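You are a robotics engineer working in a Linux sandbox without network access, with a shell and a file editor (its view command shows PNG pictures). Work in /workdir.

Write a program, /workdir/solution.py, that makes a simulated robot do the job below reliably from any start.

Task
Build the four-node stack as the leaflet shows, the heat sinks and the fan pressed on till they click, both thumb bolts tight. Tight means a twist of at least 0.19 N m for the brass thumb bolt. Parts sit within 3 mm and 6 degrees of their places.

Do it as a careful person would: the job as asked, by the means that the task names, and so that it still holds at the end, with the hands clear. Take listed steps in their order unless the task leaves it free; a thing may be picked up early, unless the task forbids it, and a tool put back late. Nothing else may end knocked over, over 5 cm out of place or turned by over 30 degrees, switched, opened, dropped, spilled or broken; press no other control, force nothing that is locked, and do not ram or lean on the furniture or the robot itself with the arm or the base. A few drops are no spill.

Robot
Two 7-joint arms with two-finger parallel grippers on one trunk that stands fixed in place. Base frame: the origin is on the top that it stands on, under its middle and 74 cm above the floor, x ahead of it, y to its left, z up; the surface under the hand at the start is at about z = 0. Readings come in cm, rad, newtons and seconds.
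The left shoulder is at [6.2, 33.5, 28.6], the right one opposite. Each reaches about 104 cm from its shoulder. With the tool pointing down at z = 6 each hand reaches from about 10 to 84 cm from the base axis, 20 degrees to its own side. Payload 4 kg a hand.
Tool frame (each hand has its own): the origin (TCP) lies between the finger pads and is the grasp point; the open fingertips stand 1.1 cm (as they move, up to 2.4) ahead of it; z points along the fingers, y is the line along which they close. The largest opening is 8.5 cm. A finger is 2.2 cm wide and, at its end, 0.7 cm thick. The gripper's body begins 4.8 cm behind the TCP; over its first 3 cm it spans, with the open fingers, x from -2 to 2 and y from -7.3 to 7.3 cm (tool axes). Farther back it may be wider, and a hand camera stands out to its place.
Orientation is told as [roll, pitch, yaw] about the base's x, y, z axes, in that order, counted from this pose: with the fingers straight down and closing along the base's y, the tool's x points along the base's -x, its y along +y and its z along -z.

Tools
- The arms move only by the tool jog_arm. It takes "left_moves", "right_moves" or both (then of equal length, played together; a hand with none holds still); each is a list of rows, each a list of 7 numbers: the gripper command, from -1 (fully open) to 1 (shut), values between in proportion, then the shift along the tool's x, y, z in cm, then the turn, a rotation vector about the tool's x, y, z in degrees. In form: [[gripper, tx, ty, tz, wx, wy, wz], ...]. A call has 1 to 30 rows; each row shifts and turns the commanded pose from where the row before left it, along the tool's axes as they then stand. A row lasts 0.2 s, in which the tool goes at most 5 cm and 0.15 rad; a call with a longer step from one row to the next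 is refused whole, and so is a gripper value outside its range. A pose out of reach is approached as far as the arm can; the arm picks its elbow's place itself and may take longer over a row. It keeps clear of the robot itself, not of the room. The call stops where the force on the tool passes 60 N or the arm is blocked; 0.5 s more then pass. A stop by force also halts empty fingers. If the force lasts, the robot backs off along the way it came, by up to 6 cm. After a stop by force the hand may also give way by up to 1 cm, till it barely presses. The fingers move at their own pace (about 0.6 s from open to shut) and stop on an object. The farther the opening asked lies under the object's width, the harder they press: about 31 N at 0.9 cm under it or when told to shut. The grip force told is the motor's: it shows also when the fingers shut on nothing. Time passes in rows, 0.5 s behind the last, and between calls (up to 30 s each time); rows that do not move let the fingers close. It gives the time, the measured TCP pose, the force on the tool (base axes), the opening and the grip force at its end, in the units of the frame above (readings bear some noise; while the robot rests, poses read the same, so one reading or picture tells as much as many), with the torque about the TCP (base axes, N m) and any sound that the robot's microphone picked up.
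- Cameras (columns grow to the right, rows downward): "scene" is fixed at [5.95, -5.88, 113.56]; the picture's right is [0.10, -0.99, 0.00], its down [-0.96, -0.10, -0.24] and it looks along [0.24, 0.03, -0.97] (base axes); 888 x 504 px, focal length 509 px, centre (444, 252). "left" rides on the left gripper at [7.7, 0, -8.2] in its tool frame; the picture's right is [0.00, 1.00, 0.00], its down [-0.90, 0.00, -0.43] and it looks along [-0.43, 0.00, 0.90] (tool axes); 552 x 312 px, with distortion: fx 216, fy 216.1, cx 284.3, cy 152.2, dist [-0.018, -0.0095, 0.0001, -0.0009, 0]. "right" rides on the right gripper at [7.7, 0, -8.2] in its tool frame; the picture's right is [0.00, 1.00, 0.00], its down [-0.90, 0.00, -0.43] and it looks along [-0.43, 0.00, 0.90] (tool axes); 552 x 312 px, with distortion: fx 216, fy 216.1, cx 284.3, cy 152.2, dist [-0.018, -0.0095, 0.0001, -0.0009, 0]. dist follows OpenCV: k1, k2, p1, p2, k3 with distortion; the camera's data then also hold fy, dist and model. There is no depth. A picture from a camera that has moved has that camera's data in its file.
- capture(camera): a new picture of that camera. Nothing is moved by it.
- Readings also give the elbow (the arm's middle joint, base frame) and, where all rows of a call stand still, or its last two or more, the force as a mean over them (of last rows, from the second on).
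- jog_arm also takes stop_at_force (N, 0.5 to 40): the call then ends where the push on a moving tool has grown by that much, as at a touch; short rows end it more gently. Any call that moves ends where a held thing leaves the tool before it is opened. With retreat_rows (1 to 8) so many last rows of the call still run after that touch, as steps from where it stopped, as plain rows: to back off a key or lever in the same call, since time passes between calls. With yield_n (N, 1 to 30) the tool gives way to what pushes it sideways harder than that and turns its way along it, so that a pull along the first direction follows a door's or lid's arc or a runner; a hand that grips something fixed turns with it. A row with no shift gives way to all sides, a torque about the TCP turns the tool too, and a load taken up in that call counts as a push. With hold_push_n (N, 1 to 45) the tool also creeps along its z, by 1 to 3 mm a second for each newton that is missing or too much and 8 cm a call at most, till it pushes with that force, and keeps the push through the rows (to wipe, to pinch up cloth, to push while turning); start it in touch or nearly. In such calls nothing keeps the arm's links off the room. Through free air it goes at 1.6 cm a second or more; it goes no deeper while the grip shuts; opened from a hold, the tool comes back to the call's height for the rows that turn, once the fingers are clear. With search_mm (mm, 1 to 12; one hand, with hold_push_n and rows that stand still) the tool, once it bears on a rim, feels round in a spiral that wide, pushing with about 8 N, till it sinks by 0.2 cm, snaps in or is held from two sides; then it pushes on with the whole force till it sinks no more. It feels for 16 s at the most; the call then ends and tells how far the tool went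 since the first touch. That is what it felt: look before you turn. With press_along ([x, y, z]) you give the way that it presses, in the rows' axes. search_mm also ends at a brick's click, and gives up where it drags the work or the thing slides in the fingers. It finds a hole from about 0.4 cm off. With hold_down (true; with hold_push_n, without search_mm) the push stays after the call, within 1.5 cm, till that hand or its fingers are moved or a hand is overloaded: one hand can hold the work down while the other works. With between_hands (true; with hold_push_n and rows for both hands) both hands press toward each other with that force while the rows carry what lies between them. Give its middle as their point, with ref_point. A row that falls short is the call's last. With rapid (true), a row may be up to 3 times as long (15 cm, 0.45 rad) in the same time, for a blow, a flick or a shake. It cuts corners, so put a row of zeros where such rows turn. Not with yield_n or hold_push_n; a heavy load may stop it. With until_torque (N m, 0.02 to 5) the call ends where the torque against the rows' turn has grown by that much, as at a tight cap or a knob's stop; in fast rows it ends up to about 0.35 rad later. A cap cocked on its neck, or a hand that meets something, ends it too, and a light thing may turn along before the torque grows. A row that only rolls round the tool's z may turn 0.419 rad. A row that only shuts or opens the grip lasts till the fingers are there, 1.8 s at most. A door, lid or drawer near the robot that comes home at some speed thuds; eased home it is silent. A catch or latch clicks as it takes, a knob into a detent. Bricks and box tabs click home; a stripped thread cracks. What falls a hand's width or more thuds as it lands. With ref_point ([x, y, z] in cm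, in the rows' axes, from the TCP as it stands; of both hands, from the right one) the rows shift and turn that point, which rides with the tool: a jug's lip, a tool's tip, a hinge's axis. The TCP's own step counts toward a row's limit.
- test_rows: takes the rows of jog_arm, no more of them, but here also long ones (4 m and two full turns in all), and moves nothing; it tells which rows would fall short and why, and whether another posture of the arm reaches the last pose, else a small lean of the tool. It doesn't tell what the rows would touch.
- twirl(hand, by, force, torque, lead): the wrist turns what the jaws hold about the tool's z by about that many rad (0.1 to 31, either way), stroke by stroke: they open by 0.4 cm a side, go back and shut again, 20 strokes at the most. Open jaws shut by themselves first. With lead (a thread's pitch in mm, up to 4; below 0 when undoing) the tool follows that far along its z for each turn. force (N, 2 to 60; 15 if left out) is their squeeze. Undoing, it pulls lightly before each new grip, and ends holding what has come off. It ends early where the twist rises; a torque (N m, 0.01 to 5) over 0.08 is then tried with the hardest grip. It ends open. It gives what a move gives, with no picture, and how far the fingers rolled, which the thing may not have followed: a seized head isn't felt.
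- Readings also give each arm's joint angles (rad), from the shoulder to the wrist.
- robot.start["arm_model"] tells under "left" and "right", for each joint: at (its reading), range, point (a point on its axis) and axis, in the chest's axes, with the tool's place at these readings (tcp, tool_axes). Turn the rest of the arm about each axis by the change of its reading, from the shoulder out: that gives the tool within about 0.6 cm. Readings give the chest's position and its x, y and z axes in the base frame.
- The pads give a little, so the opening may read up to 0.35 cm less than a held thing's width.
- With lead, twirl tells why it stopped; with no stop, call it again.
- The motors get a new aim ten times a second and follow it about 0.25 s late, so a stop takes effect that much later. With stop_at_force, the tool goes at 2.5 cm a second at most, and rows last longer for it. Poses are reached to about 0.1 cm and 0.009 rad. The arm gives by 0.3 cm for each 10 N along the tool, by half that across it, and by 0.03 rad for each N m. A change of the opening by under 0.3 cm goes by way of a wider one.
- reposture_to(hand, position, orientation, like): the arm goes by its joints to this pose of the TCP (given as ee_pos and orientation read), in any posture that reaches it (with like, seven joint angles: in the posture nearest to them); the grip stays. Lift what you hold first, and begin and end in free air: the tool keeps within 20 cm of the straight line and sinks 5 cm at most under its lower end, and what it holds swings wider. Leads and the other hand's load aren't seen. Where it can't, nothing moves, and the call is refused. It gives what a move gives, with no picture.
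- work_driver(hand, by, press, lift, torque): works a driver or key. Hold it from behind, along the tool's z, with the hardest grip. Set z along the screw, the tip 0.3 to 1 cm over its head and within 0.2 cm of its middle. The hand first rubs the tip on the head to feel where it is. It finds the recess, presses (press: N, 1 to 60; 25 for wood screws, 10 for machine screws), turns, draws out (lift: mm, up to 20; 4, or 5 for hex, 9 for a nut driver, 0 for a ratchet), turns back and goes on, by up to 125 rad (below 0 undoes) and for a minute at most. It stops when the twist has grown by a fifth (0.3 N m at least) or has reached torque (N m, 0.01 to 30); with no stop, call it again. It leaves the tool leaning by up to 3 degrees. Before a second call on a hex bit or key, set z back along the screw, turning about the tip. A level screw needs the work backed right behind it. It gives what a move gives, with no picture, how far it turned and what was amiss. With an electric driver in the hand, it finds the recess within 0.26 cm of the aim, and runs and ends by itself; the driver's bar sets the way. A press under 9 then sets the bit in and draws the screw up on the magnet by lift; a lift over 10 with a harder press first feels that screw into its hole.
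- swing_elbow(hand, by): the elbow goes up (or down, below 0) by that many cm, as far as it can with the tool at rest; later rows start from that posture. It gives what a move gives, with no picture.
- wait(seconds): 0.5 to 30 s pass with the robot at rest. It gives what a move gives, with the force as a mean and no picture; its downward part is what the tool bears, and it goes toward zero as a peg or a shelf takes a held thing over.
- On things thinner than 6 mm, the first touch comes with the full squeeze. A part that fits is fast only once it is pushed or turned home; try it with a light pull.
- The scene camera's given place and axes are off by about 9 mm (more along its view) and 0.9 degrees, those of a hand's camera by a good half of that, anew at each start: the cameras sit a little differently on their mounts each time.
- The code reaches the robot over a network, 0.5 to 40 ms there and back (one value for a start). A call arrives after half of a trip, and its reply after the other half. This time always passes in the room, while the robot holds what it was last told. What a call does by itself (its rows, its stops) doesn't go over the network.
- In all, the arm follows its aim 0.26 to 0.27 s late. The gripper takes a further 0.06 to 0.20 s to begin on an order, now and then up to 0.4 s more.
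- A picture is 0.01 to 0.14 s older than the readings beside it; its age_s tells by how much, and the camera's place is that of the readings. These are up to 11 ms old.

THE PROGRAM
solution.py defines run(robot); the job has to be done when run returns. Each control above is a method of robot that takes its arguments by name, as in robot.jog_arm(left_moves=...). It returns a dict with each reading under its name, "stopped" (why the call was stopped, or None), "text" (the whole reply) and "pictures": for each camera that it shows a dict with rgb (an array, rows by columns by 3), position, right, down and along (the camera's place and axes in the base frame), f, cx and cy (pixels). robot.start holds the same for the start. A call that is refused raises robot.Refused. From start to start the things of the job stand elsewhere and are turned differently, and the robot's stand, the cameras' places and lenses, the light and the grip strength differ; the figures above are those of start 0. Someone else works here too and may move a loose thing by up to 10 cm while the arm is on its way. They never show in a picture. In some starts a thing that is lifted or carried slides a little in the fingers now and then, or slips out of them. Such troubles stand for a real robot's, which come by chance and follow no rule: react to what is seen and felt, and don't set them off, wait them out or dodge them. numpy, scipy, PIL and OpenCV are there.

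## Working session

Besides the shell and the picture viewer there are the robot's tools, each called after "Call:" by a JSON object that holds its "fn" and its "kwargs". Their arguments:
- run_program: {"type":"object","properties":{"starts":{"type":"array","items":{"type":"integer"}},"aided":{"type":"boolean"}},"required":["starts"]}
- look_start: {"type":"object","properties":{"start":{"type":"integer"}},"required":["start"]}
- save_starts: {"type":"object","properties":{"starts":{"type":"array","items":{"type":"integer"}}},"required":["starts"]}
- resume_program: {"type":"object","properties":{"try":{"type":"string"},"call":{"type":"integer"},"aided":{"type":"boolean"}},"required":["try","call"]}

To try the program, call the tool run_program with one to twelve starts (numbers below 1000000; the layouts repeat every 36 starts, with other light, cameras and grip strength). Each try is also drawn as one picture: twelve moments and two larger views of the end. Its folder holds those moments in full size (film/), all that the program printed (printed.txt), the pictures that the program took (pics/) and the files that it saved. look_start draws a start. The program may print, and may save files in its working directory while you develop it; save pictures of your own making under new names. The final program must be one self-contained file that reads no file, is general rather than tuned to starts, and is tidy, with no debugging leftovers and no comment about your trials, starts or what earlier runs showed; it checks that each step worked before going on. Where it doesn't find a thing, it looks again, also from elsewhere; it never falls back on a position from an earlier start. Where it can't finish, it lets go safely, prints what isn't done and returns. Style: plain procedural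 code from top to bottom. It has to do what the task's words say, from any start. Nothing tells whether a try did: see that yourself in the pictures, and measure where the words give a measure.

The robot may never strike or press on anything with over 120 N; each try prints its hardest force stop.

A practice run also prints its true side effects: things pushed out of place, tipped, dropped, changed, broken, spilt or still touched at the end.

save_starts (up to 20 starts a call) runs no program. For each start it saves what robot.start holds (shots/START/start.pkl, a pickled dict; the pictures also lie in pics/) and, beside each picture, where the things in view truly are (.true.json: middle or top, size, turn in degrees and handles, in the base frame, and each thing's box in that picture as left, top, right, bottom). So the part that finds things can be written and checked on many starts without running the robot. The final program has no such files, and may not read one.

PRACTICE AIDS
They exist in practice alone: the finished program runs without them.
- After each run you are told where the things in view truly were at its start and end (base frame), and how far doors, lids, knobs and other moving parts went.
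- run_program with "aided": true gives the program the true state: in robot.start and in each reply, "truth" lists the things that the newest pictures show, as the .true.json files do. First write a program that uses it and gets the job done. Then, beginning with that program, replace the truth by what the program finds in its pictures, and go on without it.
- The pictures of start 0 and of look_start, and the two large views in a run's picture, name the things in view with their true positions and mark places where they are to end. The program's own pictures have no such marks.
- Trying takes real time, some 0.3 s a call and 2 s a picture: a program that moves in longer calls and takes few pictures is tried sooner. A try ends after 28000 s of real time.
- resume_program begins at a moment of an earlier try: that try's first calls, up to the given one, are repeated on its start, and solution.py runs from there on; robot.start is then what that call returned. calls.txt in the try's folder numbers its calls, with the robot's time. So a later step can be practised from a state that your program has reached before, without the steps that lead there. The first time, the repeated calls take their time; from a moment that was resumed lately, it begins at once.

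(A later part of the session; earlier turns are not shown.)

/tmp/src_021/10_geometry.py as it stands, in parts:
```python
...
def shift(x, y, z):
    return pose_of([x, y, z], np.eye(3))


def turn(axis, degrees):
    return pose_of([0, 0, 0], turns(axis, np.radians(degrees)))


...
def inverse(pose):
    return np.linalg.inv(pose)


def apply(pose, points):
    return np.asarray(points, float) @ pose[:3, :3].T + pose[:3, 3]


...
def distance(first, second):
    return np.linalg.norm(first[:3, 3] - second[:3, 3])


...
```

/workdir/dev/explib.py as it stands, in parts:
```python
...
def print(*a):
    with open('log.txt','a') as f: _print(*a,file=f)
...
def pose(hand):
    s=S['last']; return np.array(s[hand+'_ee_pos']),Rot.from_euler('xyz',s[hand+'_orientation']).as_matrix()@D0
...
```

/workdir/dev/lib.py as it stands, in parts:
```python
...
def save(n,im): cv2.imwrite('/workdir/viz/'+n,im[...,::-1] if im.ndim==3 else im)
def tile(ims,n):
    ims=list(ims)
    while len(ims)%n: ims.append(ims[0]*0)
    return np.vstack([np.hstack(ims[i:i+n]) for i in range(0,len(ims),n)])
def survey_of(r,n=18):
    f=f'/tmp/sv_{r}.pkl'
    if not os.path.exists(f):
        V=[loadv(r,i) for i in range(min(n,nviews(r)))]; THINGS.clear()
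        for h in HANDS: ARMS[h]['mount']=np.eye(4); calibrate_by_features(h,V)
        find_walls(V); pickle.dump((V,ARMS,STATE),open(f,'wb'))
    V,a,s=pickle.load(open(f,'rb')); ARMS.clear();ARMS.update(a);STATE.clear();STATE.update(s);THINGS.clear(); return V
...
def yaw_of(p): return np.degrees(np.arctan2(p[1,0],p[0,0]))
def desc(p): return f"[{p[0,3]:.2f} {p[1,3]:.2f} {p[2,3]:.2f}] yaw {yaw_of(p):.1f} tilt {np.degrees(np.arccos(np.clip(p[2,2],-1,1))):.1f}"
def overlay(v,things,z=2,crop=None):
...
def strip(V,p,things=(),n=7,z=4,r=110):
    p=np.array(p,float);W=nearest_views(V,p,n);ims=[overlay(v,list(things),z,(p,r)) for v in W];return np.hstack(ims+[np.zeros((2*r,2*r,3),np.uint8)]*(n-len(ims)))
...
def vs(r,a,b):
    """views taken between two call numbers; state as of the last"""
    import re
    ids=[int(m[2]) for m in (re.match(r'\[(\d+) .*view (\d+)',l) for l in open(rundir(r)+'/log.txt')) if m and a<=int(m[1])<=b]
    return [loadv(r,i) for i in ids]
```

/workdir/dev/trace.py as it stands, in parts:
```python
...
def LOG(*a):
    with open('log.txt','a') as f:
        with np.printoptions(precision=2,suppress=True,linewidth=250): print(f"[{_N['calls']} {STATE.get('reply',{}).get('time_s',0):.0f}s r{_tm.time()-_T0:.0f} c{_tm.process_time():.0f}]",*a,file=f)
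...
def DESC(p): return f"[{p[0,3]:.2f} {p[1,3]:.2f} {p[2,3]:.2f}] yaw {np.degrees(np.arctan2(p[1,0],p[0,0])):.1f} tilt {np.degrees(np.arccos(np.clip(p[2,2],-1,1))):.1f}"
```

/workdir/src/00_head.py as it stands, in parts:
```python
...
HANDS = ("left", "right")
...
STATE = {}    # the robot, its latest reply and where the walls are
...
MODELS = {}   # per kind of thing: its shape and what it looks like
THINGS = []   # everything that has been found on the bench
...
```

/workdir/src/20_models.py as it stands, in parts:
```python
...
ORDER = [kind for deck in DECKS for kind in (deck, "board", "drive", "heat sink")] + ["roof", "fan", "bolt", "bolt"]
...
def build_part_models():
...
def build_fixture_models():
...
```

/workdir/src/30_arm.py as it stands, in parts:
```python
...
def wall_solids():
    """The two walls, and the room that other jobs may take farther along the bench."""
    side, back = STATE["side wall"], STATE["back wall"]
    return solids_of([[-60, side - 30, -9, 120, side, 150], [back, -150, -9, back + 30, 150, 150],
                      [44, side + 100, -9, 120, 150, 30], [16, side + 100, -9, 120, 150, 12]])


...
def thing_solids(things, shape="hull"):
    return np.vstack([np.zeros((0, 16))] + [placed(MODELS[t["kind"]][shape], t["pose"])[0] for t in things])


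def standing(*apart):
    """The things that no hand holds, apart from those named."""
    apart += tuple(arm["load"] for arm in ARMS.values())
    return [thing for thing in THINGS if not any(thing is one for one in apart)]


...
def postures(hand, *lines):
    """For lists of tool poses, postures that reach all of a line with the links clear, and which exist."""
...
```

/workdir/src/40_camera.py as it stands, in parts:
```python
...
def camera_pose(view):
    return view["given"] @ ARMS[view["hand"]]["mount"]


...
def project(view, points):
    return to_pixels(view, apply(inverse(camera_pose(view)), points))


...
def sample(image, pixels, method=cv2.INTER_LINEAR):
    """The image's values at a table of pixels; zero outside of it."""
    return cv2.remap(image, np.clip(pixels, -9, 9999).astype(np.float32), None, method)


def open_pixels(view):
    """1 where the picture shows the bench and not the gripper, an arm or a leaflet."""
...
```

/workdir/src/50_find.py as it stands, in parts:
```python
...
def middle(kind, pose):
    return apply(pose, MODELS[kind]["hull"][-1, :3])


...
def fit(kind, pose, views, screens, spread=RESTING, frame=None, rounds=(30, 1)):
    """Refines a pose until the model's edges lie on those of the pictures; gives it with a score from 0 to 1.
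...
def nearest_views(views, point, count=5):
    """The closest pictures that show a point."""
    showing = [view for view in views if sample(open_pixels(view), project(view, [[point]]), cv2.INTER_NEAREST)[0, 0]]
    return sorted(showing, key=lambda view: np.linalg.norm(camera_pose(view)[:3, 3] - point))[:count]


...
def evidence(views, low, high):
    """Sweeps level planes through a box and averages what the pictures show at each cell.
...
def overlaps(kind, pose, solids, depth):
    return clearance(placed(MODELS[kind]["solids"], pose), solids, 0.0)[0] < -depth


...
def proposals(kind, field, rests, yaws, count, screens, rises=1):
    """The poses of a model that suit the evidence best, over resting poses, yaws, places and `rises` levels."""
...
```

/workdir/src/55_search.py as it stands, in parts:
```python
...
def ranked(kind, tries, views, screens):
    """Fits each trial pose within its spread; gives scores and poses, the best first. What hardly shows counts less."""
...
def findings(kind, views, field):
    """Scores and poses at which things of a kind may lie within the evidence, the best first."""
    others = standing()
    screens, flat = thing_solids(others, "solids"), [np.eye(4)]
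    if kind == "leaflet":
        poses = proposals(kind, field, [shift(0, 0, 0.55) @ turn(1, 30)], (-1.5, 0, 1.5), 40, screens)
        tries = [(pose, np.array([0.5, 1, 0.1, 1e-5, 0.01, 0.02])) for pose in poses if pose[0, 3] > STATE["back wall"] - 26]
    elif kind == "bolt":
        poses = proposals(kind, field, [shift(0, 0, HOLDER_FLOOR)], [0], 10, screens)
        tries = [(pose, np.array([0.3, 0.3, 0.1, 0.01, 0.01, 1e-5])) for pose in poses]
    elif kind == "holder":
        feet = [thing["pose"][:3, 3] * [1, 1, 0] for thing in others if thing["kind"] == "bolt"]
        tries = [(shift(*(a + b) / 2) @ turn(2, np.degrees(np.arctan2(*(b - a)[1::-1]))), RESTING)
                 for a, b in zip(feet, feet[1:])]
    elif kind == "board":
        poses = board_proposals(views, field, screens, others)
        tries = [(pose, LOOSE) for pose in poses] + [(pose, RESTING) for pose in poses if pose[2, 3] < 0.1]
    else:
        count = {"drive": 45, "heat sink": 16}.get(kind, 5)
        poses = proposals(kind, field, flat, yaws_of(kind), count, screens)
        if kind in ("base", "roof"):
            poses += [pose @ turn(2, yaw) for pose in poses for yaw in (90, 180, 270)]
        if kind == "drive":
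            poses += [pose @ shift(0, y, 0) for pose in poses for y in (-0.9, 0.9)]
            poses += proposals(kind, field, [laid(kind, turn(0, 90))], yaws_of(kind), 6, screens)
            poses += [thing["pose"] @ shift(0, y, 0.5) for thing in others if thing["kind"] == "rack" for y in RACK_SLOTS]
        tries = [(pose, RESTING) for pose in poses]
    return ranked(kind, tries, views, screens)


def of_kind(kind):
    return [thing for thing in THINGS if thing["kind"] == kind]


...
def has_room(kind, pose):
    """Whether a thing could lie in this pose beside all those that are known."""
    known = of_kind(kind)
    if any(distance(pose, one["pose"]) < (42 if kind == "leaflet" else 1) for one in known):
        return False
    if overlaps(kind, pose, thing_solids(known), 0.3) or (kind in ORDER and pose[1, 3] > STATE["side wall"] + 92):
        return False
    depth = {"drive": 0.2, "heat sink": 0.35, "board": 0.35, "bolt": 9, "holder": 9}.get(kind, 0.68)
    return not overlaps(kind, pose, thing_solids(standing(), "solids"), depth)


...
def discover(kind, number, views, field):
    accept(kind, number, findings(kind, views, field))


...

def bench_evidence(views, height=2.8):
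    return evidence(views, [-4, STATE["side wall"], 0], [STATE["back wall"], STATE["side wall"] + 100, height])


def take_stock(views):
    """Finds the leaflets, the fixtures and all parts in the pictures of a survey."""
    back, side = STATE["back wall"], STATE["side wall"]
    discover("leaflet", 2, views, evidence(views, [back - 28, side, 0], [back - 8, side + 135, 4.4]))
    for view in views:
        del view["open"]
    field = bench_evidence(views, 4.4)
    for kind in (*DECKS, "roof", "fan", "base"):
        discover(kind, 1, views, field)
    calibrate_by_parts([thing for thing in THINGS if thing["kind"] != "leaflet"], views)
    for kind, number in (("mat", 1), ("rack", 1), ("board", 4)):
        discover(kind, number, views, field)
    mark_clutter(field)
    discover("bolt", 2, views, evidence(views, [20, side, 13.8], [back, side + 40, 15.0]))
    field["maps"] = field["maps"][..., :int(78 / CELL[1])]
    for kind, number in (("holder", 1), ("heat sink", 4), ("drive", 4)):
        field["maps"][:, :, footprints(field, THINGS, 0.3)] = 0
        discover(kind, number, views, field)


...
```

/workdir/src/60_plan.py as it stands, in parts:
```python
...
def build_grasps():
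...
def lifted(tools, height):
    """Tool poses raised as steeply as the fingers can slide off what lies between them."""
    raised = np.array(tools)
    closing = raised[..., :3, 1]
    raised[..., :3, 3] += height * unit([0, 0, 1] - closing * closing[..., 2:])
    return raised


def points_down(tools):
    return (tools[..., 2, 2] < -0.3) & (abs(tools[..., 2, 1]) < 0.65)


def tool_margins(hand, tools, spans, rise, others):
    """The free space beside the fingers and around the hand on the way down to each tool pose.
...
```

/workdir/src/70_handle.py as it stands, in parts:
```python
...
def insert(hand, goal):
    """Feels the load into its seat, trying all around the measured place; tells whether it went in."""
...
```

View /workdir/viz/a.png

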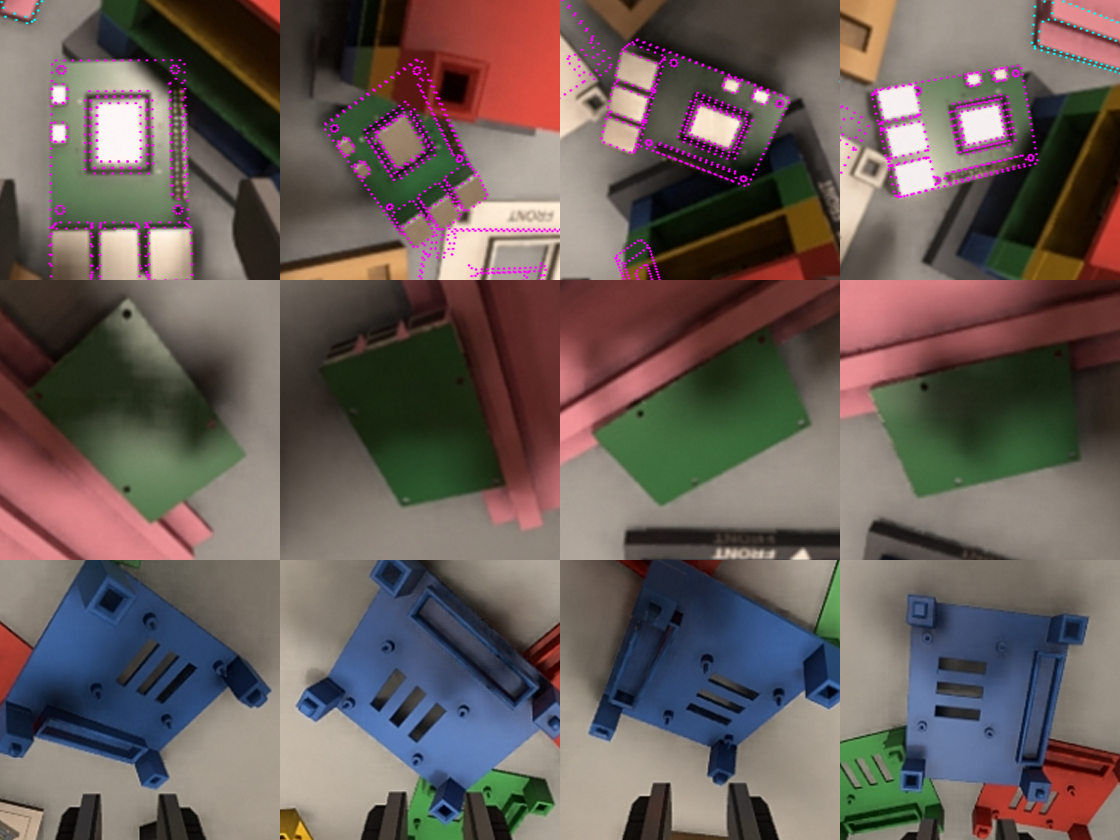

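```bash
cd /workdir && cat > /tmp/b.py <<'E'
exec(open('/workdir/dev/lib.py').read())
build_part_models();build_fixture_models();build_grasps()
V=vs('23_62',451,474)
L=of_kind('leaflet')
ims=[overlay(V[i],L,1) for i in (0,3,4,5)]
d={'kind':'drive','pose':shift(65.75,-23.5,.3)@turn(2,80),'seated':False,'sure':True};THINGS.append(d)
print([(t['kind'],t['pose'][:3,3].round()) for t in THINGS if distance(t['pose'],d['pose'])<25])
G=[g for g in MODELS['drive']['grasps'] if points_down(d['pose']@g['pose'])];T=d['pose']@np.array([g['pose'] for g in G]);W=np.array([g['width'] for g in G])
for h in HANDS:
    j,f=postures(h,*[lifted(T,x) for x in (5,2.5,-.4)]);n,fa=tool_margins(h,T,np.c_[W,W+.8],5,standing(d))
    print(h,len(G),f.sum(),(n>.03).sum(),(fa>.3).sum(),((fa>.3)&(n>.03)).sum(),[T[i,:3,2].round(1) for i in np.flatnonzero((fa>.3)&(n>.03))[:6]])
V=survey_of('23_59');THINGS.clear()
for y in np.arange(-8,14,1.5):
    s,p=ranked('leaflet',[(shift(55,y,.55)@turn(1,30),np.array([0.5, 1, 0.1, 1e-5, 0.01, 0.02]))],V,thing_solids([]))[0];print(f'{p[0,3]:.1f},{p[1,3]:.1f}:{s:.2f}',end=' ')
save('a.png',tile(ims,2))
E
python /tmp/b.py
```

```text
[('leaflet', array([55., -6.,  1.])), ('rack', array([ 45., -20.,   0.])), ('bolt', array([ 53., -36.,   1.])), ('bolt', array([ 56., -40.,   0.])), ('holder', array([ 55., -38.,  -0.])), ('drive', array([ 66., -24.,   0.]))]
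left 484 54 484 0 0 []
right 484 266 484 0 0 []
55.4,-10.1:0.13 55.4,-6.6:0.14 55.4,-2.3:0.20 55.4,-2.3:0.20 55.4,-2.3:0.20 55.4,-2.3:0.20 55.4,-0.6:0.16 55.4,0.9:0.15 55.4,4.9:0.13 55.3,4.9:0.23 55.3,8.7:0.18 55.3,8.7:0.25 55.3,11.7:0.23 55.3,12.1:0.23 55.3,12.1:0.23 
```

View /workdir/viz/a.png

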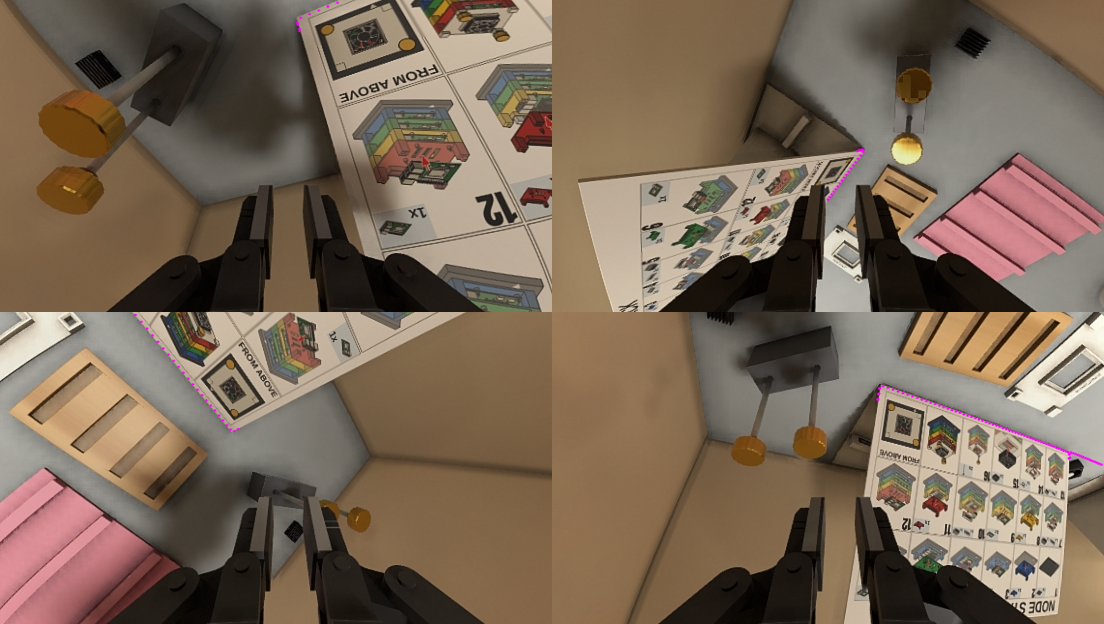

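```bash
cd /workdir && cat > /tmp/b.py <<'E'
exec(open('/workdir/dev/lib.py').read())
build_part_models();build_fixture_models()
ims=[]
for r in ['23_59','23_62','19_14','10_1','20_29','20_35','19_18','22_57']:
    V=survey_of(r);side,back=STATE['side wall'],STATE['back wall']
    F=shift(back-20,side,.55)@turn(1,30)
    Z,Y=np.meshgrid(np.arange(36,-2,-.25),np.arange(137,7,-.25),indexing='ij');P=apply(F,np.dstack([Z*0,Y,Z]));A=[]
    for v in V:
        px=project(v,P);a=sample(v['rgb'],px).astype(np.float32);a[sample(open_pixels(v),px,cv2.INTER_NEAREST)==0]=np.nan;A.append(a)
    import warnings;warnings.simplefilter('ignore')
    im=np.nan_to_num(np.nanmedian(A,axis=0)).astype(np.uint8)
    for y in range(10,137,10): cv2.line(im,(int((137-y)*4),144),(int((137-y)*4),152),(255,0,0),1+(y%50==0))
    cv2.putText(im,r,(470,12),0,.45,(0,0,255));ims.append(im)
save('a.png',tile(ims,2))
E
python /tmp/b.py
```

```text
(no output)
```

View /workdir/viz/a.png

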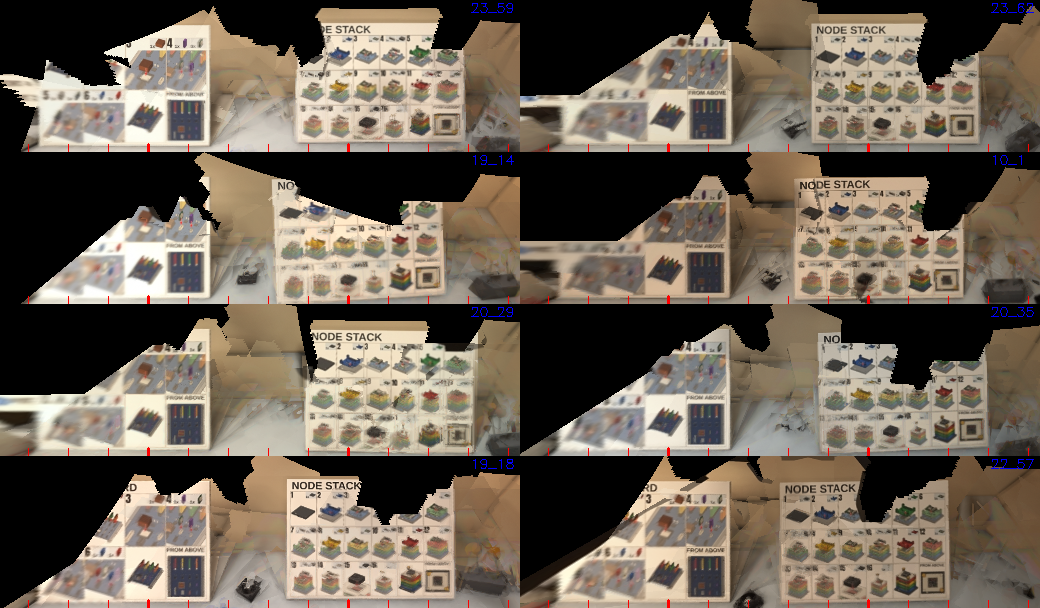

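```bash
cd /workdir && cat > /tmp/e.py <<'E'
import sys; sys.path.insert(0,'dev'); from sub import *
sub('55_','''    if kind == "leaflet":
        poses = proposals(kind, field, [shift(0, 0, 0.55) @ turn(1, 30)], (-1.5, 0, 1.5), 40, screens)
        tries = [(pose, np.array([0.5, 1, 0.1, 1e-5, 0.01, 0.02])) for pose in poses if pose[0, 3] > STATE["back wall"] - 26]
    elif kind == "bolt":''','''    if kind == "bolt":''')
sub('55_','''    if any(distance(pose, one["pose"]) < (42 if kind == "leaflet" else 1) for one in known):
        return False
    if overlaps(kind, pose, thing_solids(known), 0.3) or (kind in ORDER and pose[1, 3] > STATE["side wall"] + 92):
        return False
''','''    if any(distance(pose, one["pose"]) < 1 for one in known) or overlaps(kind, pose, thing_solids(known), 0.3):
        return False
    if kind in ORDER and pose[1, 3] > STATE["side wall"] + 92:
        return False
''')
sub('55_','''def bench_evidence(''','''def paper_profile(views, plane, along):
    """How white a sloping plane looks at each place along the bench."""
    points = apply(plane, np.dstack(np.meshgrid(0, along, np.arange(2, 18, 0.4), indexing="ij"))[0]
                   .reshape(len(along), 3, -1).transpose(0, 2, 1))
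    sums, weights = 0, 0.05
    for view in views:
        pixels, whiteness = project(view, points), view["rgb"].min(axis=2).astype(np.float32)
        weight = sample(open_pixels(view), pixels, cv2.INTER_NEAREST) * (apply(inverse(plane), camera_pose(view)[:3, 3])[0] < -10)
        sums, weights = sums + weight * sample(whiteness, pixels), weights + weight
    return np.percentile(sums / weights, 75, axis=1)


def find_leaflets(views):
    """Two leaflets lean in front of the back wall: finds the brightest stretches of their width, with the sharpest ends."""
    along, width = STATE["side wall"] + np.arange(0, 140, 0.25), int(8 * MODELS["leaflet"]["hull"][0, 13])
    window = np.r_[[-5] * 8, [6] * 4, [1] * (width - 8), [6] * 4, [-5] * 8]
    planes = [shift(STATE["back wall"] - away, 0, 0.55) @ turn(1, 30) for away in np.arange(16, 25, 0.5)]
    merits = np.array([np.convolve(paper_profile(views, plane, along), window, "same") for plane in planes])
    best = merits[:, :len(along) // 2].max(axis=1).argmax()
    for _ in range(2):
        centre = merits[best].argmax()
        THINGS.append({"kind": "leaflet", "pose": shift(0, along[centre], 0) @ planes[best], "seated": False})
        merits[best, abs(along - along[centre]) < 0.25 * width] = -np.inf
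    for view in views:
        del view["open"]


def bench_evidence(''')
sub('55_','''    discover("leaflet", 2, views, evidence(views, [back - 28, side, 0], [back - 8, side + 135, 4.4]))
    for view in views:
        del view["open"]
''','''    find_leaflets(views)
''')
sub('55_','''    points = apply(plane, np.dstack(np.meshgrid(0, along, np.arange(2, 18, 0.4), indexing="ij"))[0]
                   .reshape(len(along), 3, -1).transpose(0, 2, 1))
''','''    points = apply(plane, np.stack(np.meshgrid(0, along, np.arange(2, 18, 0.4), indexing="ij"), axis=-1)[0])
''')
E
python /tmp/e.py; cat > dev/leaf.py <<'E'
exec(open('/workdir/dev/lib.py').read())
build_part_models();build_fixture_models()
R=open('/workdir/dev/surveys.txt').read().split()+['23_59','23_62','23_43','23_51','23_64','23_66','22_57','22_55','21_36']
for r in sorted(R,key=lambda r:int(r.split('_')[1])%36):
    V=survey_of(r);find_leaflets(V);o=np.array([t['pose'][:2,3]-[STATE['back wall'],STATE['side wall']] for t in THINGS])
    print(f"{int(r.split('_')[1])%36}:{o[0,0]},{min(o[:,1])},{max(o[:,1])}",end='  ')
E
time python dev/leaf.py
```

```text
0:-20.0,43.5,105.5  0:-20.0,43.5,113.25  1:-20.5,47.5,119.0  2:-21.5,44.25,119.0  3:-20.0,43.75,105.75  4:-20.0,43.5,105.75  5:-20.0,45.25,106.25  6:-20.5,43.75,105.5  7:-20.5,42.75,105.25  7:-21.0,42.75,105.0  8:-21.5,44.75,103.75  9:-21.5,47.5,103.5  10:-20.5,43.75,95.25  11:-20.0,43.5,105.75  12:-21.0,46.25,104.75  13:-21.0,45.0,105.0  14:-19.5,47.25,102.0  15:-20.0,43.75,119.0  15:-19.5,43.75,110.0  16:-21.0,59.75,104.5  17:-20.0,49.0,106.0  18:-19.5,44.5,102.75  19:-20.0,42.5,106.0  19:-20.0,42.5,119.0  20:-20.5,43.75,105.5  21:-20.0,50.75,105.5  21:-20.0,51.0,106.0  22:-19.5,43.0,104.5  23:-19.0,42.25,111.5  23:-19.5,42.25,113.25  24:-21.0,47.75,104.5  25:-20.0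,43.5,106.0  26:-20.0,43.75,105.5  26:-19.5,43.5,106.0  27:-20.5,41.75,105.5  28:-19.5,43.25,106.5  28:-19.5,43.5,106.25  29:-21.0,39.75,119.0  30:-20.0,40.0,119.0  30:-19.5,39.75,111.0  31:-21.0,46.25,119.0  32:-21.5,41.75,104.25  33:-20.0,42.0,116.25  34:-20.0,43.5,105.75  35:-20.0,41.25,105.25  
real	1m18.180s
user	1m24.411s
sys	0m1.333s
```

```bash
cd /workdir && cat > /tmp/e.py <<'E'
import sys; sys.path.insert(0,'dev'); from sub import *
put('55_','paper_profile','''def paper_margins(views, plane, along):
    """How clearly, at each place along a sloping plane, white paper begins, and how clearly it ends."""
    points = apply(plane, np.stack(np.meshgrid(0, along, np.arange(1, 22, 0.4), indexing="ij"), axis=-1)[0])
    sums, weights = 0, 25
    for view in views:
        pixels = project(view, points)
        white = np.log(sample(view["rgb"].min(axis=2), pixels) + 10.0)
        seen = cv2.erode(sample(open_pixels(view), pixels, cv2.INTER_NEAREST), np.ones((15, 1)))
        around = cv2.dilate(white, np.ones((15, 1)))
        steps = [np.roll(white, -2 * way, axis=0) - np.roll(around, 9 * way, axis=0) for way in (1, -1)]
        sums, weights = sums + (seen * np.clip(steps, -0.1, 0.25)).sum(axis=2), weights + seen.sum(axis=1)
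    return sums / weights
''')
put('55_','find_leaflets','''def find_leaflets(views):
    """Two leaflets lean side by side in front of the back wall: finds them by the white margins at their ends."""
    along, half = STATE["side wall"] + np.arange(0, 140, 0.25), int(MODELS["leaflet"]["hull"][0, 13] / 0.25)
    planes = [shift(STATE["back wall"] - away, 0, 0.55) @ turn(1, 30) for away in np.arange(16, 25, 0.5)]
    margins = np.array([paper_margins(views, plane, along) for plane in planes])
    merits, centres = margins[:, 0, :-2 * half] + margins[:, 1, 2 * half:], along[half:-half]
    best = merits.max(axis=1).argmax()
    for _ in range(2):
        centre = centres[merits[best].argmax()]
        THINGS.append({"kind": "leaflet", "pose": shift(0, centre, 0) @ planes[best], "seated": False})
        THINGS[-1]["score"] = merits[best].max(), merits[best, (abs(centres - centre) > 4) & (abs(centres - centre) < 42)].max(); LOG("found leaflet", THINGS[-1]["score"], DESC(THINGS[-1]["pose"]))  #DEV
        merits[best, abs(centres - centre) < 0.5 * half] = -1
    for view in views:
        del view["open"]
''')
E
python /tmp/e.py; sed -i 's/{max(o\[:,1\])}"/{max(o[:,1])} "+"|".join("%.0f,%.0f"%(t["score"][0]*100,t["score"][1]*100) for t in THINGS)/' dev/leaf.py; time python dev/leaf.py
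```

```text
0:-20.0,43.25,105.5 38,26|31,19  0:-20.5,43.5,105.25 33,25|26,16  1:-20.5,47.25,105.25 34,27|32,18  2:-21.5,44.0,116.75 34,21|13,12  3:-20.5,43.5,105.0 37,17|30,22  4:-20.5,43.25,105.0 35,18|33,26  5:-20.5,23.0,105.25 35,17|19,15  6:-20.5,43.5,105.25 38,18|33,25  7:-20.5,23.0,105.25 36,21|29,27  7:-21.0,42.75,105.25 33,27|17,13  8:-20.5,23.0,105.0 36,17|18,17  9:-21.5,47.5,104.75 33,29|10,8  10:-20.5,43.75,105.25 36,21|18,10  11:-20.0,43.5,105.5 33,24|32,20  12:-20.5,46.0,105.5 33,14|26,16  13:-20.5,22.25,105.5 33,23|18,17  14:-19.5,47.0,106.0 26,21|21,14  15:-20.5,43.75,105.5 34,19|25,22  15:-20.0,43.5,105.5 32,23|28,13  16:-20.0,21.0,105.75 32,15|18,11  17:-20.5,22.25,105.25 30,14|29,16  18:-19.5,44.5,106.0 40,21|19,10  19:-20.0,42.5,105.75 28,25|25,14  19:-20.5,42.5,105.25 32,12|24,23  20:-20.5,43.75,105.25 35,25|34,17  21:-20.0,50.75,105.5 31,21|27,20  21:-20.5,50.75,105.0 31,25|27,18  22:-19.5,43.0,106.0 38,28|16,13  23:-20.5,21.25,105.25 33,14|23,10  23:-19.5,42.25,116.75 33,24|17,13  24:-20.5,21.5,105.0 33,12|20,18  25:-20.5,43.5,105.25 32,16|27,22  26:-20.0,43.5,106.0 36,26|29,27  26:-20.0,43.25,105.5 38,22|35,23  27:-20.5,21.5,105.25 29,12|25,17  28:-20.0,22.75,105.75 32,16|24,22  28:-20.0,43.25,105.5 35,15|30,23  29:-20.5,39.5,105.25 35,17|26,20  30:-20.0,40.0,116.75 31,16|29,18  30:-20.0,39.75,105.5 29,18|23,15  31:-21.0,46.25,104.0 37,19|23,12  32:-22.0,41.5,117.0 34,24|12,11  33:-20.5,42.0,105.25 32,26|26,11  34:-20.0,43.5,105.5 33,23|31,9  35:-20.5,21.0,105.25 28,13|25,12  
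real	1m26.013s
user	1m22.976s
sys	0m0.423s
```

```bash
cd /workdir && cat > /tmp/e.py <<'E'
import sys; sys.path.insert(0,'dev'); from sub import *
put('55_','paper_margins','''def paper_signs(views, plane, along):
    """For each place along a sloping plane: how clearly white paper begins there, ends there, and is printed on."""
    points = apply(plane, np.stack(np.meshgrid(0, along, np.arange(1, 22, 0.4), indexing="ij"), axis=-1)[0])
    sums, weights = 0, 25
    for view in views:
        pixels = project(view, points)
        white = np.log(sample(view["rgb"].min(axis=2), pixels) + 10.0)
        seen = cv2.erode(sample(open_pixels(view), pixels, cv2.INTER_NEAREST), np.ones((15, 1)))
        around = cv2.dilate(white, np.ones((15, 1)))
        signs = [np.roll(white, -2 * way, axis=0) - np.roll(around, 9 * way, axis=0) for way in (1, -1)]
        sums, weights = sums + (seen * np.clip(signs + [around - white], -0.1, 0.25)).sum(axis=2), weights + seen.sum(axis=1)
    return sums / weights
''')
put('55_','find_leaflets','''def find_leaflets(views):
    """Two leaflets lean side by side in front of the back wall: finds them by their print and their white margins."""
    along, half = STATE["side wall"] + np.arange(0, 140, 0.25), int(MODELS["leaflet"]["hull"][0, 13] / 0.25)
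    planes = [shift(STATE["back wall"] - away, 0, 0.55) @ turn(1, 30) for away in np.arange(16, 25, 0.5)]
    begins, ends, printed = np.stack([paper_signs(views, plane, along) for plane in planes], axis=1)
    merits = begins[:, :-2 * half] + ends[:, 2 * half:] + 3 * cv2.blur(printed, (2 * half, 1))[:, half:-half]
    for _ in range(2):
        i, j = np.unravel_index(merits.argmax(), merits.shape)
        THINGS.append({"kind": "leaflet", "pose": shift(0, along[j + half], 0) @ planes[i], "seated": False})
        _d = abs(np.arange(merits.shape[1]) - j); THINGS[-1]["score"] = merits.max(), merits[:, (_d > 16) & (_d < 168)].max(); LOG("found leaflet", np.array(THINGS[-1]["score"]), DESC(THINGS[-1]["pose"]))  #DEV
        merits[:, max(j - 2 * half, 0):j + 2 * half] = -1
    for view in views:
        del view["open"]
''')
E
python /tmp/e.py; time python dev/leaf.py
```

```text
0:-20.0,43.25,105.0 75,60|62,50  0:-20.0,43.25,105.0 67,56|53,34  1:-20.5,47.25,105.25 70,58|63,57  2:-21.0,44.0,105.5 67,56|57,52  3:-20.0,43.5,105.0 67,58|66,54  4:-20.0,43.25,105.0 69,63|63,55  5:-20.5,45.0,105.25 64,52|58,51  6:-20.0,43.5,105.25 71,61|70,57  7:-20.5,42.75,105.25 64,59|64,64  7:-21.0,42.75,105.25 68,61|50,42  8:-20.0,44.5,105.5 63,51|58,52  9:-21.5,47.5,105.25 67,59|53,31  10:-20.5,43.75,105.5 71,57|44,35  11:-20.0,43.5,105.5 69,59|59,49  12:-21.0,46.25,105.5 64,53|60,45  13:-20.5,44.75,105.25 62,56|58,52  14:-19.5,47.0,105.75 60,52|45,29  15:-20.0,43.75,105.25 70,59|66,57  15:-19.5,43.5,105.5 65,57|57,34  16:-20.0,23.0,105.75 59,44|56,53  17:-20.5,22.25,105.25 60,59|57,50  18:-19.5,44.5,105.25 75,54|56,33  19:-20.0,42.5,105.75 65,58|51,30  19:-20.0,42.25,105.25 66,60|62,46  20:-20.5,43.75,105.25 71,60|62,50  21:-20.0,50.75,105.5 63,57|60,38  21:-20.0,51.0,105.0 65,61|63,42  22:-19.5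,43.0,105.25 73,59|56,34  23:-19.5,42.0,105.25 66,60|63,41  23:-19.5,42.25,105.25 67,56|54,40  24:-21.5,47.75,105.5 64,59|62,43  25:-20.0,43.5,105.25 63,58|62,45  26:-20.0,43.5,105.5 70,58|60,50  26:-19.5,43.25,105.5 70,58|69,61  27:-20.5,21.5,105.25 59,59|58,43  28:-19.5,23.0,105.75 61,59|59,45  28:-20.0,43.25,105.5 68,51|67,59  29:-21.0,39.5,105.25 67,55|64,52  30:-20.0,40.0,105.5 69,57|61,54  30:-20.0,39.75,105.25 65,54|55,42  31:-21.0,46.25,105.0 72,52|65,56  32:-22.0,41.5,105.25 70,61|61,51  33:-20.0,41.75,105.5 67,57|55,46  34:-20.0,43.5,105.5 68,55|60,34  35:-20.5,21.0,105.25 57,56|54,45  
real	1m38.217s
user	1m31.435s
sys	0m0.486s
```

```bash
cd /workdir && cat > /tmp/e.py <<'E'
import sys; sys.path.insert(0,'dev'); from sub import *
sub('55_','''        seen = cv2.erode(sample(open_pixels(view), pixels, cv2.INTER_NEAREST), np.ones((15, 1)))
''','''        seen = cv2.erode(sample(open_pixels(view), pixels, cv2.INTER_NEAREST), np.ones((21, 1)), borderValue=0)
''')
E
python /tmp/e.py; time python dev/leaf.py
```

```text
0:-20.0,43.25,105.0 74,47|61,39  0:-20.0,43.25,105.0 66,46|51,34  1:-20.5,47.25,105.25 69,47|62,40  2:-21.0,44.0,105.5 67,46|57,40  3:-20.0,43.5,105.0 67,50|65,38  4:-20.0,43.25,105.0 68,48|63,38  5:-20.5,45.25,105.25 64,52|57,44  6:-20.0,43.5,105.25 71,48|69,41  7:-20.5,42.75,105.25 64,46|64,43  7:-21.0,42.75,105.5 68,47|49,42  8:-20.0,44.5,105.5 62,51|57,40  9:-21.5,47.5,105.25 66,48|52,31  10:-20.5,43.75,105.5 71,48|43,35  11:-20.0,43.5,105.5 68,47|58,35  12:-21.0,46.25,105.25 63,53|60,38  13:-20.5,44.75,105.5 61,56|57,45  14:-19.5,47.0,106.0 60,47|44,30  15:-20.0,43.75,105.5 70,46|65,42  15:-19.5,43.5,105.25 65,45|56,34  16:-20.0,39.25,105.5 58,44|52,40  17:-19.5,48.75,105.25 58,49|55,32  18:-19.5,44.5,105.25 75,51|55,33  19:-20.0,42.5,105.5 64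,42|49,29  19:-20.0,42.25,105.25 66,42|61,40  20:-20.5,43.75,105.25 71,46|61,36  21:-20.0,50.75,105.5 63,57|59,33  21:-20.0,51.0,105.0 64,61|63,40  22:-19.5,43.0,105.25 73,47|55,32  23:-19.5,42.25,105.25 65,43|61,38  23:-19.5,42.25,105.25 67,42|52,37  24:-21.5,47.75,105.5 63,50|61,35  25:-20.0,43.5,105.25 62,47|61,37  26:-20.0,43.5,105.5 70,49|60,37  26:-19.5,43.5,105.5 70,49|69,42  27:-21.5,41.5,105.25 58,43|57,34  28:-19.5,43.25,105.75 58,48|58,34  28:-20.0,43.25,105.5 68,46|67,40  29:-21.0,39.5,105.25 67,44|63,38  30:-20.0,40.0,105.5 69,45|60,41  30:-20.0,39.75,105.5 64,41|52,42  31:-21.0,46.25,105.0 72,47|65,40  32:-22.0,41.5,105.25 68,45|61,36  33:-20.0,41.75,105.5 67,45|55,38  34:-20.0,43.5,105.5 68,49|58,33  35:-20.0,41.25,105.25 55,45|53,37  
real	1m35.239s
user	1m32.714s
sys	0m0.651s
```

```bash
cd /workdir && cat > /tmp/b.py <<'E'
exec(open('/workdir/dev/lib.py').read())
build_part_models();build_fixture_models()
ims=[]
for r in ['10_1','19_17','20_27','20_32','23_59','23_62','19_14','22_57','19_21']:
    V=survey_of(r);find_leaflets(V);t=min(THINGS,key=lambda t:t['pose'][1,3]);THINGS.clear()
    s,p=ranked('leaflet',[(t['pose'],np.array([0.3,.1,0.1,1e-5,0.01,0.01]))],V,thing_solids([]))[0]
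    print(r,desc(t['pose']),np.array(t['score']),desc(p),round(s,2))
    if r in('23_59','23_62','22_57'):
        c=apply(t['pose'],[0,-21,3]);ims.append(strip(V,c,[t],n=5,z=3,r=100))
save('a.png',np.vstack(ims))
E
python /tmp/b.py
```

```text
10_1 [54.25 2.75 0.55] yaw 0.0 tilt 30.0 [0.69 0.47] [54.24 2.66 0.52] yaw 0.6 tilt 29.8 0.58
19_17 [55.25 -15.75 0.55] yaw 0.0 tilt 30.0 [0.58 0.49] [54.56 -15.78 0.53] yaw 0.9 tilt 30.9 0.18
20_27 [53.25 -18.00 0.55] yaw 0.0 tilt 30.0 [0.58 0.43] [54.45 -17.88 0.58] yaw -2.9 tilt 29.7 0.6
20_32 [52.75 -3.00 0.55] yaw 0.0 tilt 30.0 [0.68 0.45] [53.02 -2.92 0.50] yaw -0.2 tilt 30.0 0.47
23_59 [55.25 -2.25 0.55] yaw 0.0 tilt 30.0 [0.67 0.42] [55.37 -2.32 0.58] yaw 0.1 tilt 29.9 0.2
23_62 [55.00 -5.75 0.55] yaw 0.0 tilt 30.0 [0.7  0.49] [54.83 -5.98 0.60] yaw 0.1 tilt 29.9 0.38
19_14 [55.25 -27.50 0.55] yaw 0.0 tilt 30.0 [0.6  0.47] [54.62 -27.32 0.48] yaw 0.4 tilt 30.0 0.08
22_57 [49.75 -13.50 0.55] yaw 0.0 tilt 30.0 [0.64 0.61] [49.44 -13.82 0.56] yaw 1.2 tilt 29.9 0.57
19_21 [49.50 -13.50 0.55] yaw 0.0 tilt 30.0 [0.63 0.57] [49.50 -13.74 0.54] yaw 1.1 tilt 30.0 0.55
```

View /workdir/viz/a.png

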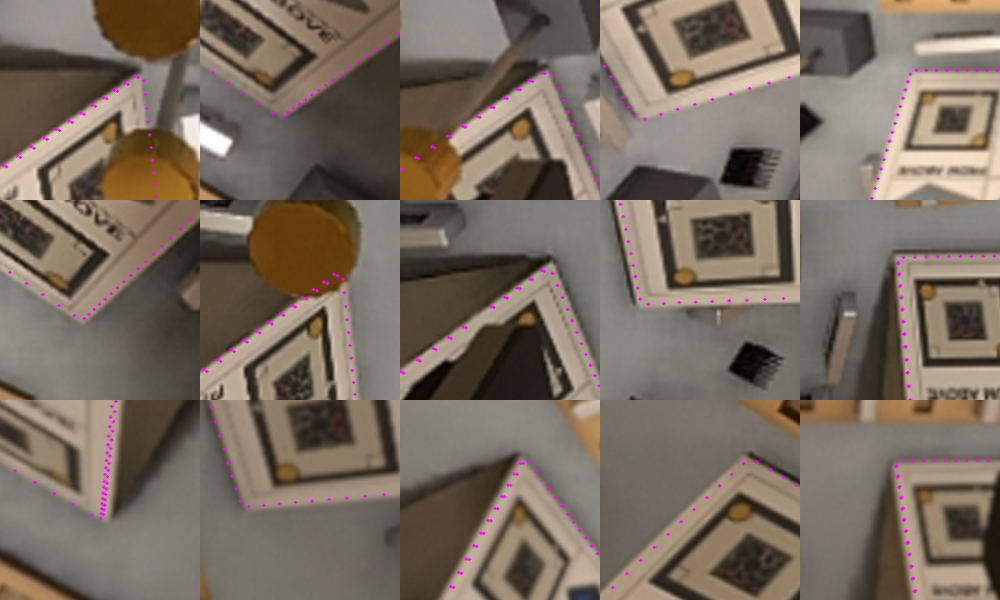

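```bash
cd /workdir && cat > /tmp/e.py <<'E'
import sys; sys.path.insert(0,'dev'); from sub import *
put('55_','find_leaflets','''def find_leaflets(views):
    """Two leaflets lean side by side in front of the back wall: finds them by their print and their white margins."""
    along, half = STATE["side wall"] + np.arange(0, 140, 0.25), int(MODELS["leaflet"]["hull"][0, 13] / 0.25)
    planes = [shift(STATE["back wall"] - away, 0, 0.55) for away in np.arange(16, 25, 0.5)]
    begins, ends, printed = np.stack([paper_signs(views, plane @ turn(1, 30), along) for plane in planes], axis=1)
    merits = begins[:, :-2 * half] + cv2.dilate(ends, np.ones((9, 1)))[:, 2 * half:]
    merits += 3 * cv2.blur(printed, (2 * half, 1))[:, half:-half]
    for _ in range(2):
        i, j = np.unravel_index(merits.argmax(), merits.shape)
        _d = abs(np.arange(merits.shape[1]) - j); _s = merits.max(), merits[:, (_d > 16) & (_d < 168)].max()  #DEV
        merits[:, max(j - 2 * half, 0):j + 2 * half] = -1
        tries = [(planes[i] @ shift(0, along[j], 0) @ turn(2, yaw) @ shift(0, 0.25 * half, 0) @ turn(1, 30),
                  np.array([0.3, 0.1, 0.1, 1e-5, 0.01, 0.01])) for yaw in range(-4, 5)]
        THINGS.append({"kind": "leaflet", "pose": ranked("leaflet", tries, views, thing_solids([]))[0][1], "seated": False})
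        THINGS[-1]["score"] = _s; LOG("found leaflet", np.array(_s), DESC(THINGS[-1]["pose"]))  #DEV
    for view in views:
        del view["open"]
''')
E
python /tmp/e.py; cat > dev/leaf.py <<'E'
exec(open('/workdir/dev/lib.py').read())
build_part_models();build_fixture_models()
R=open('/workdir/dev/surveys.txt').read().split()+['23_59','23_62','23_43','23_51','23_64','23_66','22_57','22_55','21_36']
for r in sorted(R,key=lambda r:int(r.split('_')[1])%36):
    V=survey_of(r);find_leaflets(V);T=sorted(THINGS,key=lambda t:t['pose'][1,3]);THINGS.clear()
    print(f"{int(r.split('_')[1])%36}:"+'|'.join(f"{t['pose'][1,3]-STATE['side wall']:.0f},{yaw_of(t['pose']):.0f},m{100*(t['score'][0]-t['score'][1]):.0f},s{100*fit('leaflet',t['pose'],nearest_views(V,middle('leaflet',t['pose']),6),thing_solids([]),rounds=(1,))[1]:.0f}" for t in T),end=' ')
E
time python dev/leaf.py
```

```text
0:43,-0,m28,s54|105,0,m22,s41 0:43,-0,m16,s55|105,2,m13,s29 1:47,1,m20,s58|106,-0,m23,s44 2:44,0,m16,s48|105,0,m18,s45 3:43,0,m15,s57|106,-1,m20,s26 4:43,0,m20,s55|105,0,m21,s0 5:45,3,m11,s55|106,0,m12,s47 6:44,-0,m19,s54|106,0,m19,s46 7:43,0,m20,s52|106,0,m18,s0 7:43,0,m20,s57|105,-1,m5,s42 8:45,-2,m11,s51|106,-2,m13,s30 9:47,1,m19,s50|106,0,m21,s49 10:43,-0,m23,s55|106,-1,m4,s35 11:43,-0,m20,s45|106,-2,m14,s27 12:46,1,m8,s51|106,0,m11,s40 13:45,-2,m17,s57|106,-1,m5,s35 14:47,3,m19,s44|106,0,m14,s44 15:44,0,m23,s59|106,0,m23,s54 15:44,0,m20,s53|105,0,m23,s37 16:39,3,m14,s50|106,-1,m18,s34 17:49,3,m19,s50|105,0,m18,s43 18:44,0,m18,s57|106,0,m21,s53 19:42,1,m24,s50|106,-0,m18,s45 19:42,1,m25,s53|105,0,m22,s52 20:44,-0,m23,s57|106,0,m20,s46 21:51,1,m8,s55|106,1,m24,s39 21:51,1,m11,s57|105,-0,m22,s47 22:43,1,m24,s42|106,0,m17,s46 23:42,0,m20,s58|106,-0,m22,s47 23:42,0,m22,s61|106,1,m13,s43 24:48,0,m13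,s58|106,0,m26,s48 25:43,0,m13,s60|106,0,m24,s52 26:43,0,m18,s51|106,-1,m20,s30 26:43,0,m17,s57|105,0,m19,s44 27:42,-3,m23,s60|106,0,m19,s51 28:43,-1,m10,s53|106,1,m20,s38 28:43,-1,m23,s57|106,-0,m21,s49 29:40,-1,m23,s59|106,-1,m25,s32 30:40,1,m24,s46|106,0,m20,s42 30:40,1,m23,s59|105,0,m8,s43 31:46,-0,m21,s57|105,-0,m19,s48 32:42,-0,m24,s49|105,-2,m16,s31 33:42,0,m21,s52|105,0,m15,s50 34:44,0,m19,s59|105,-0,m21,s50 35:41,2,m17,s51|106,-0,m13,s49 
real	1m59.371s
user	2m14.955s
sys	0m4.588s
```

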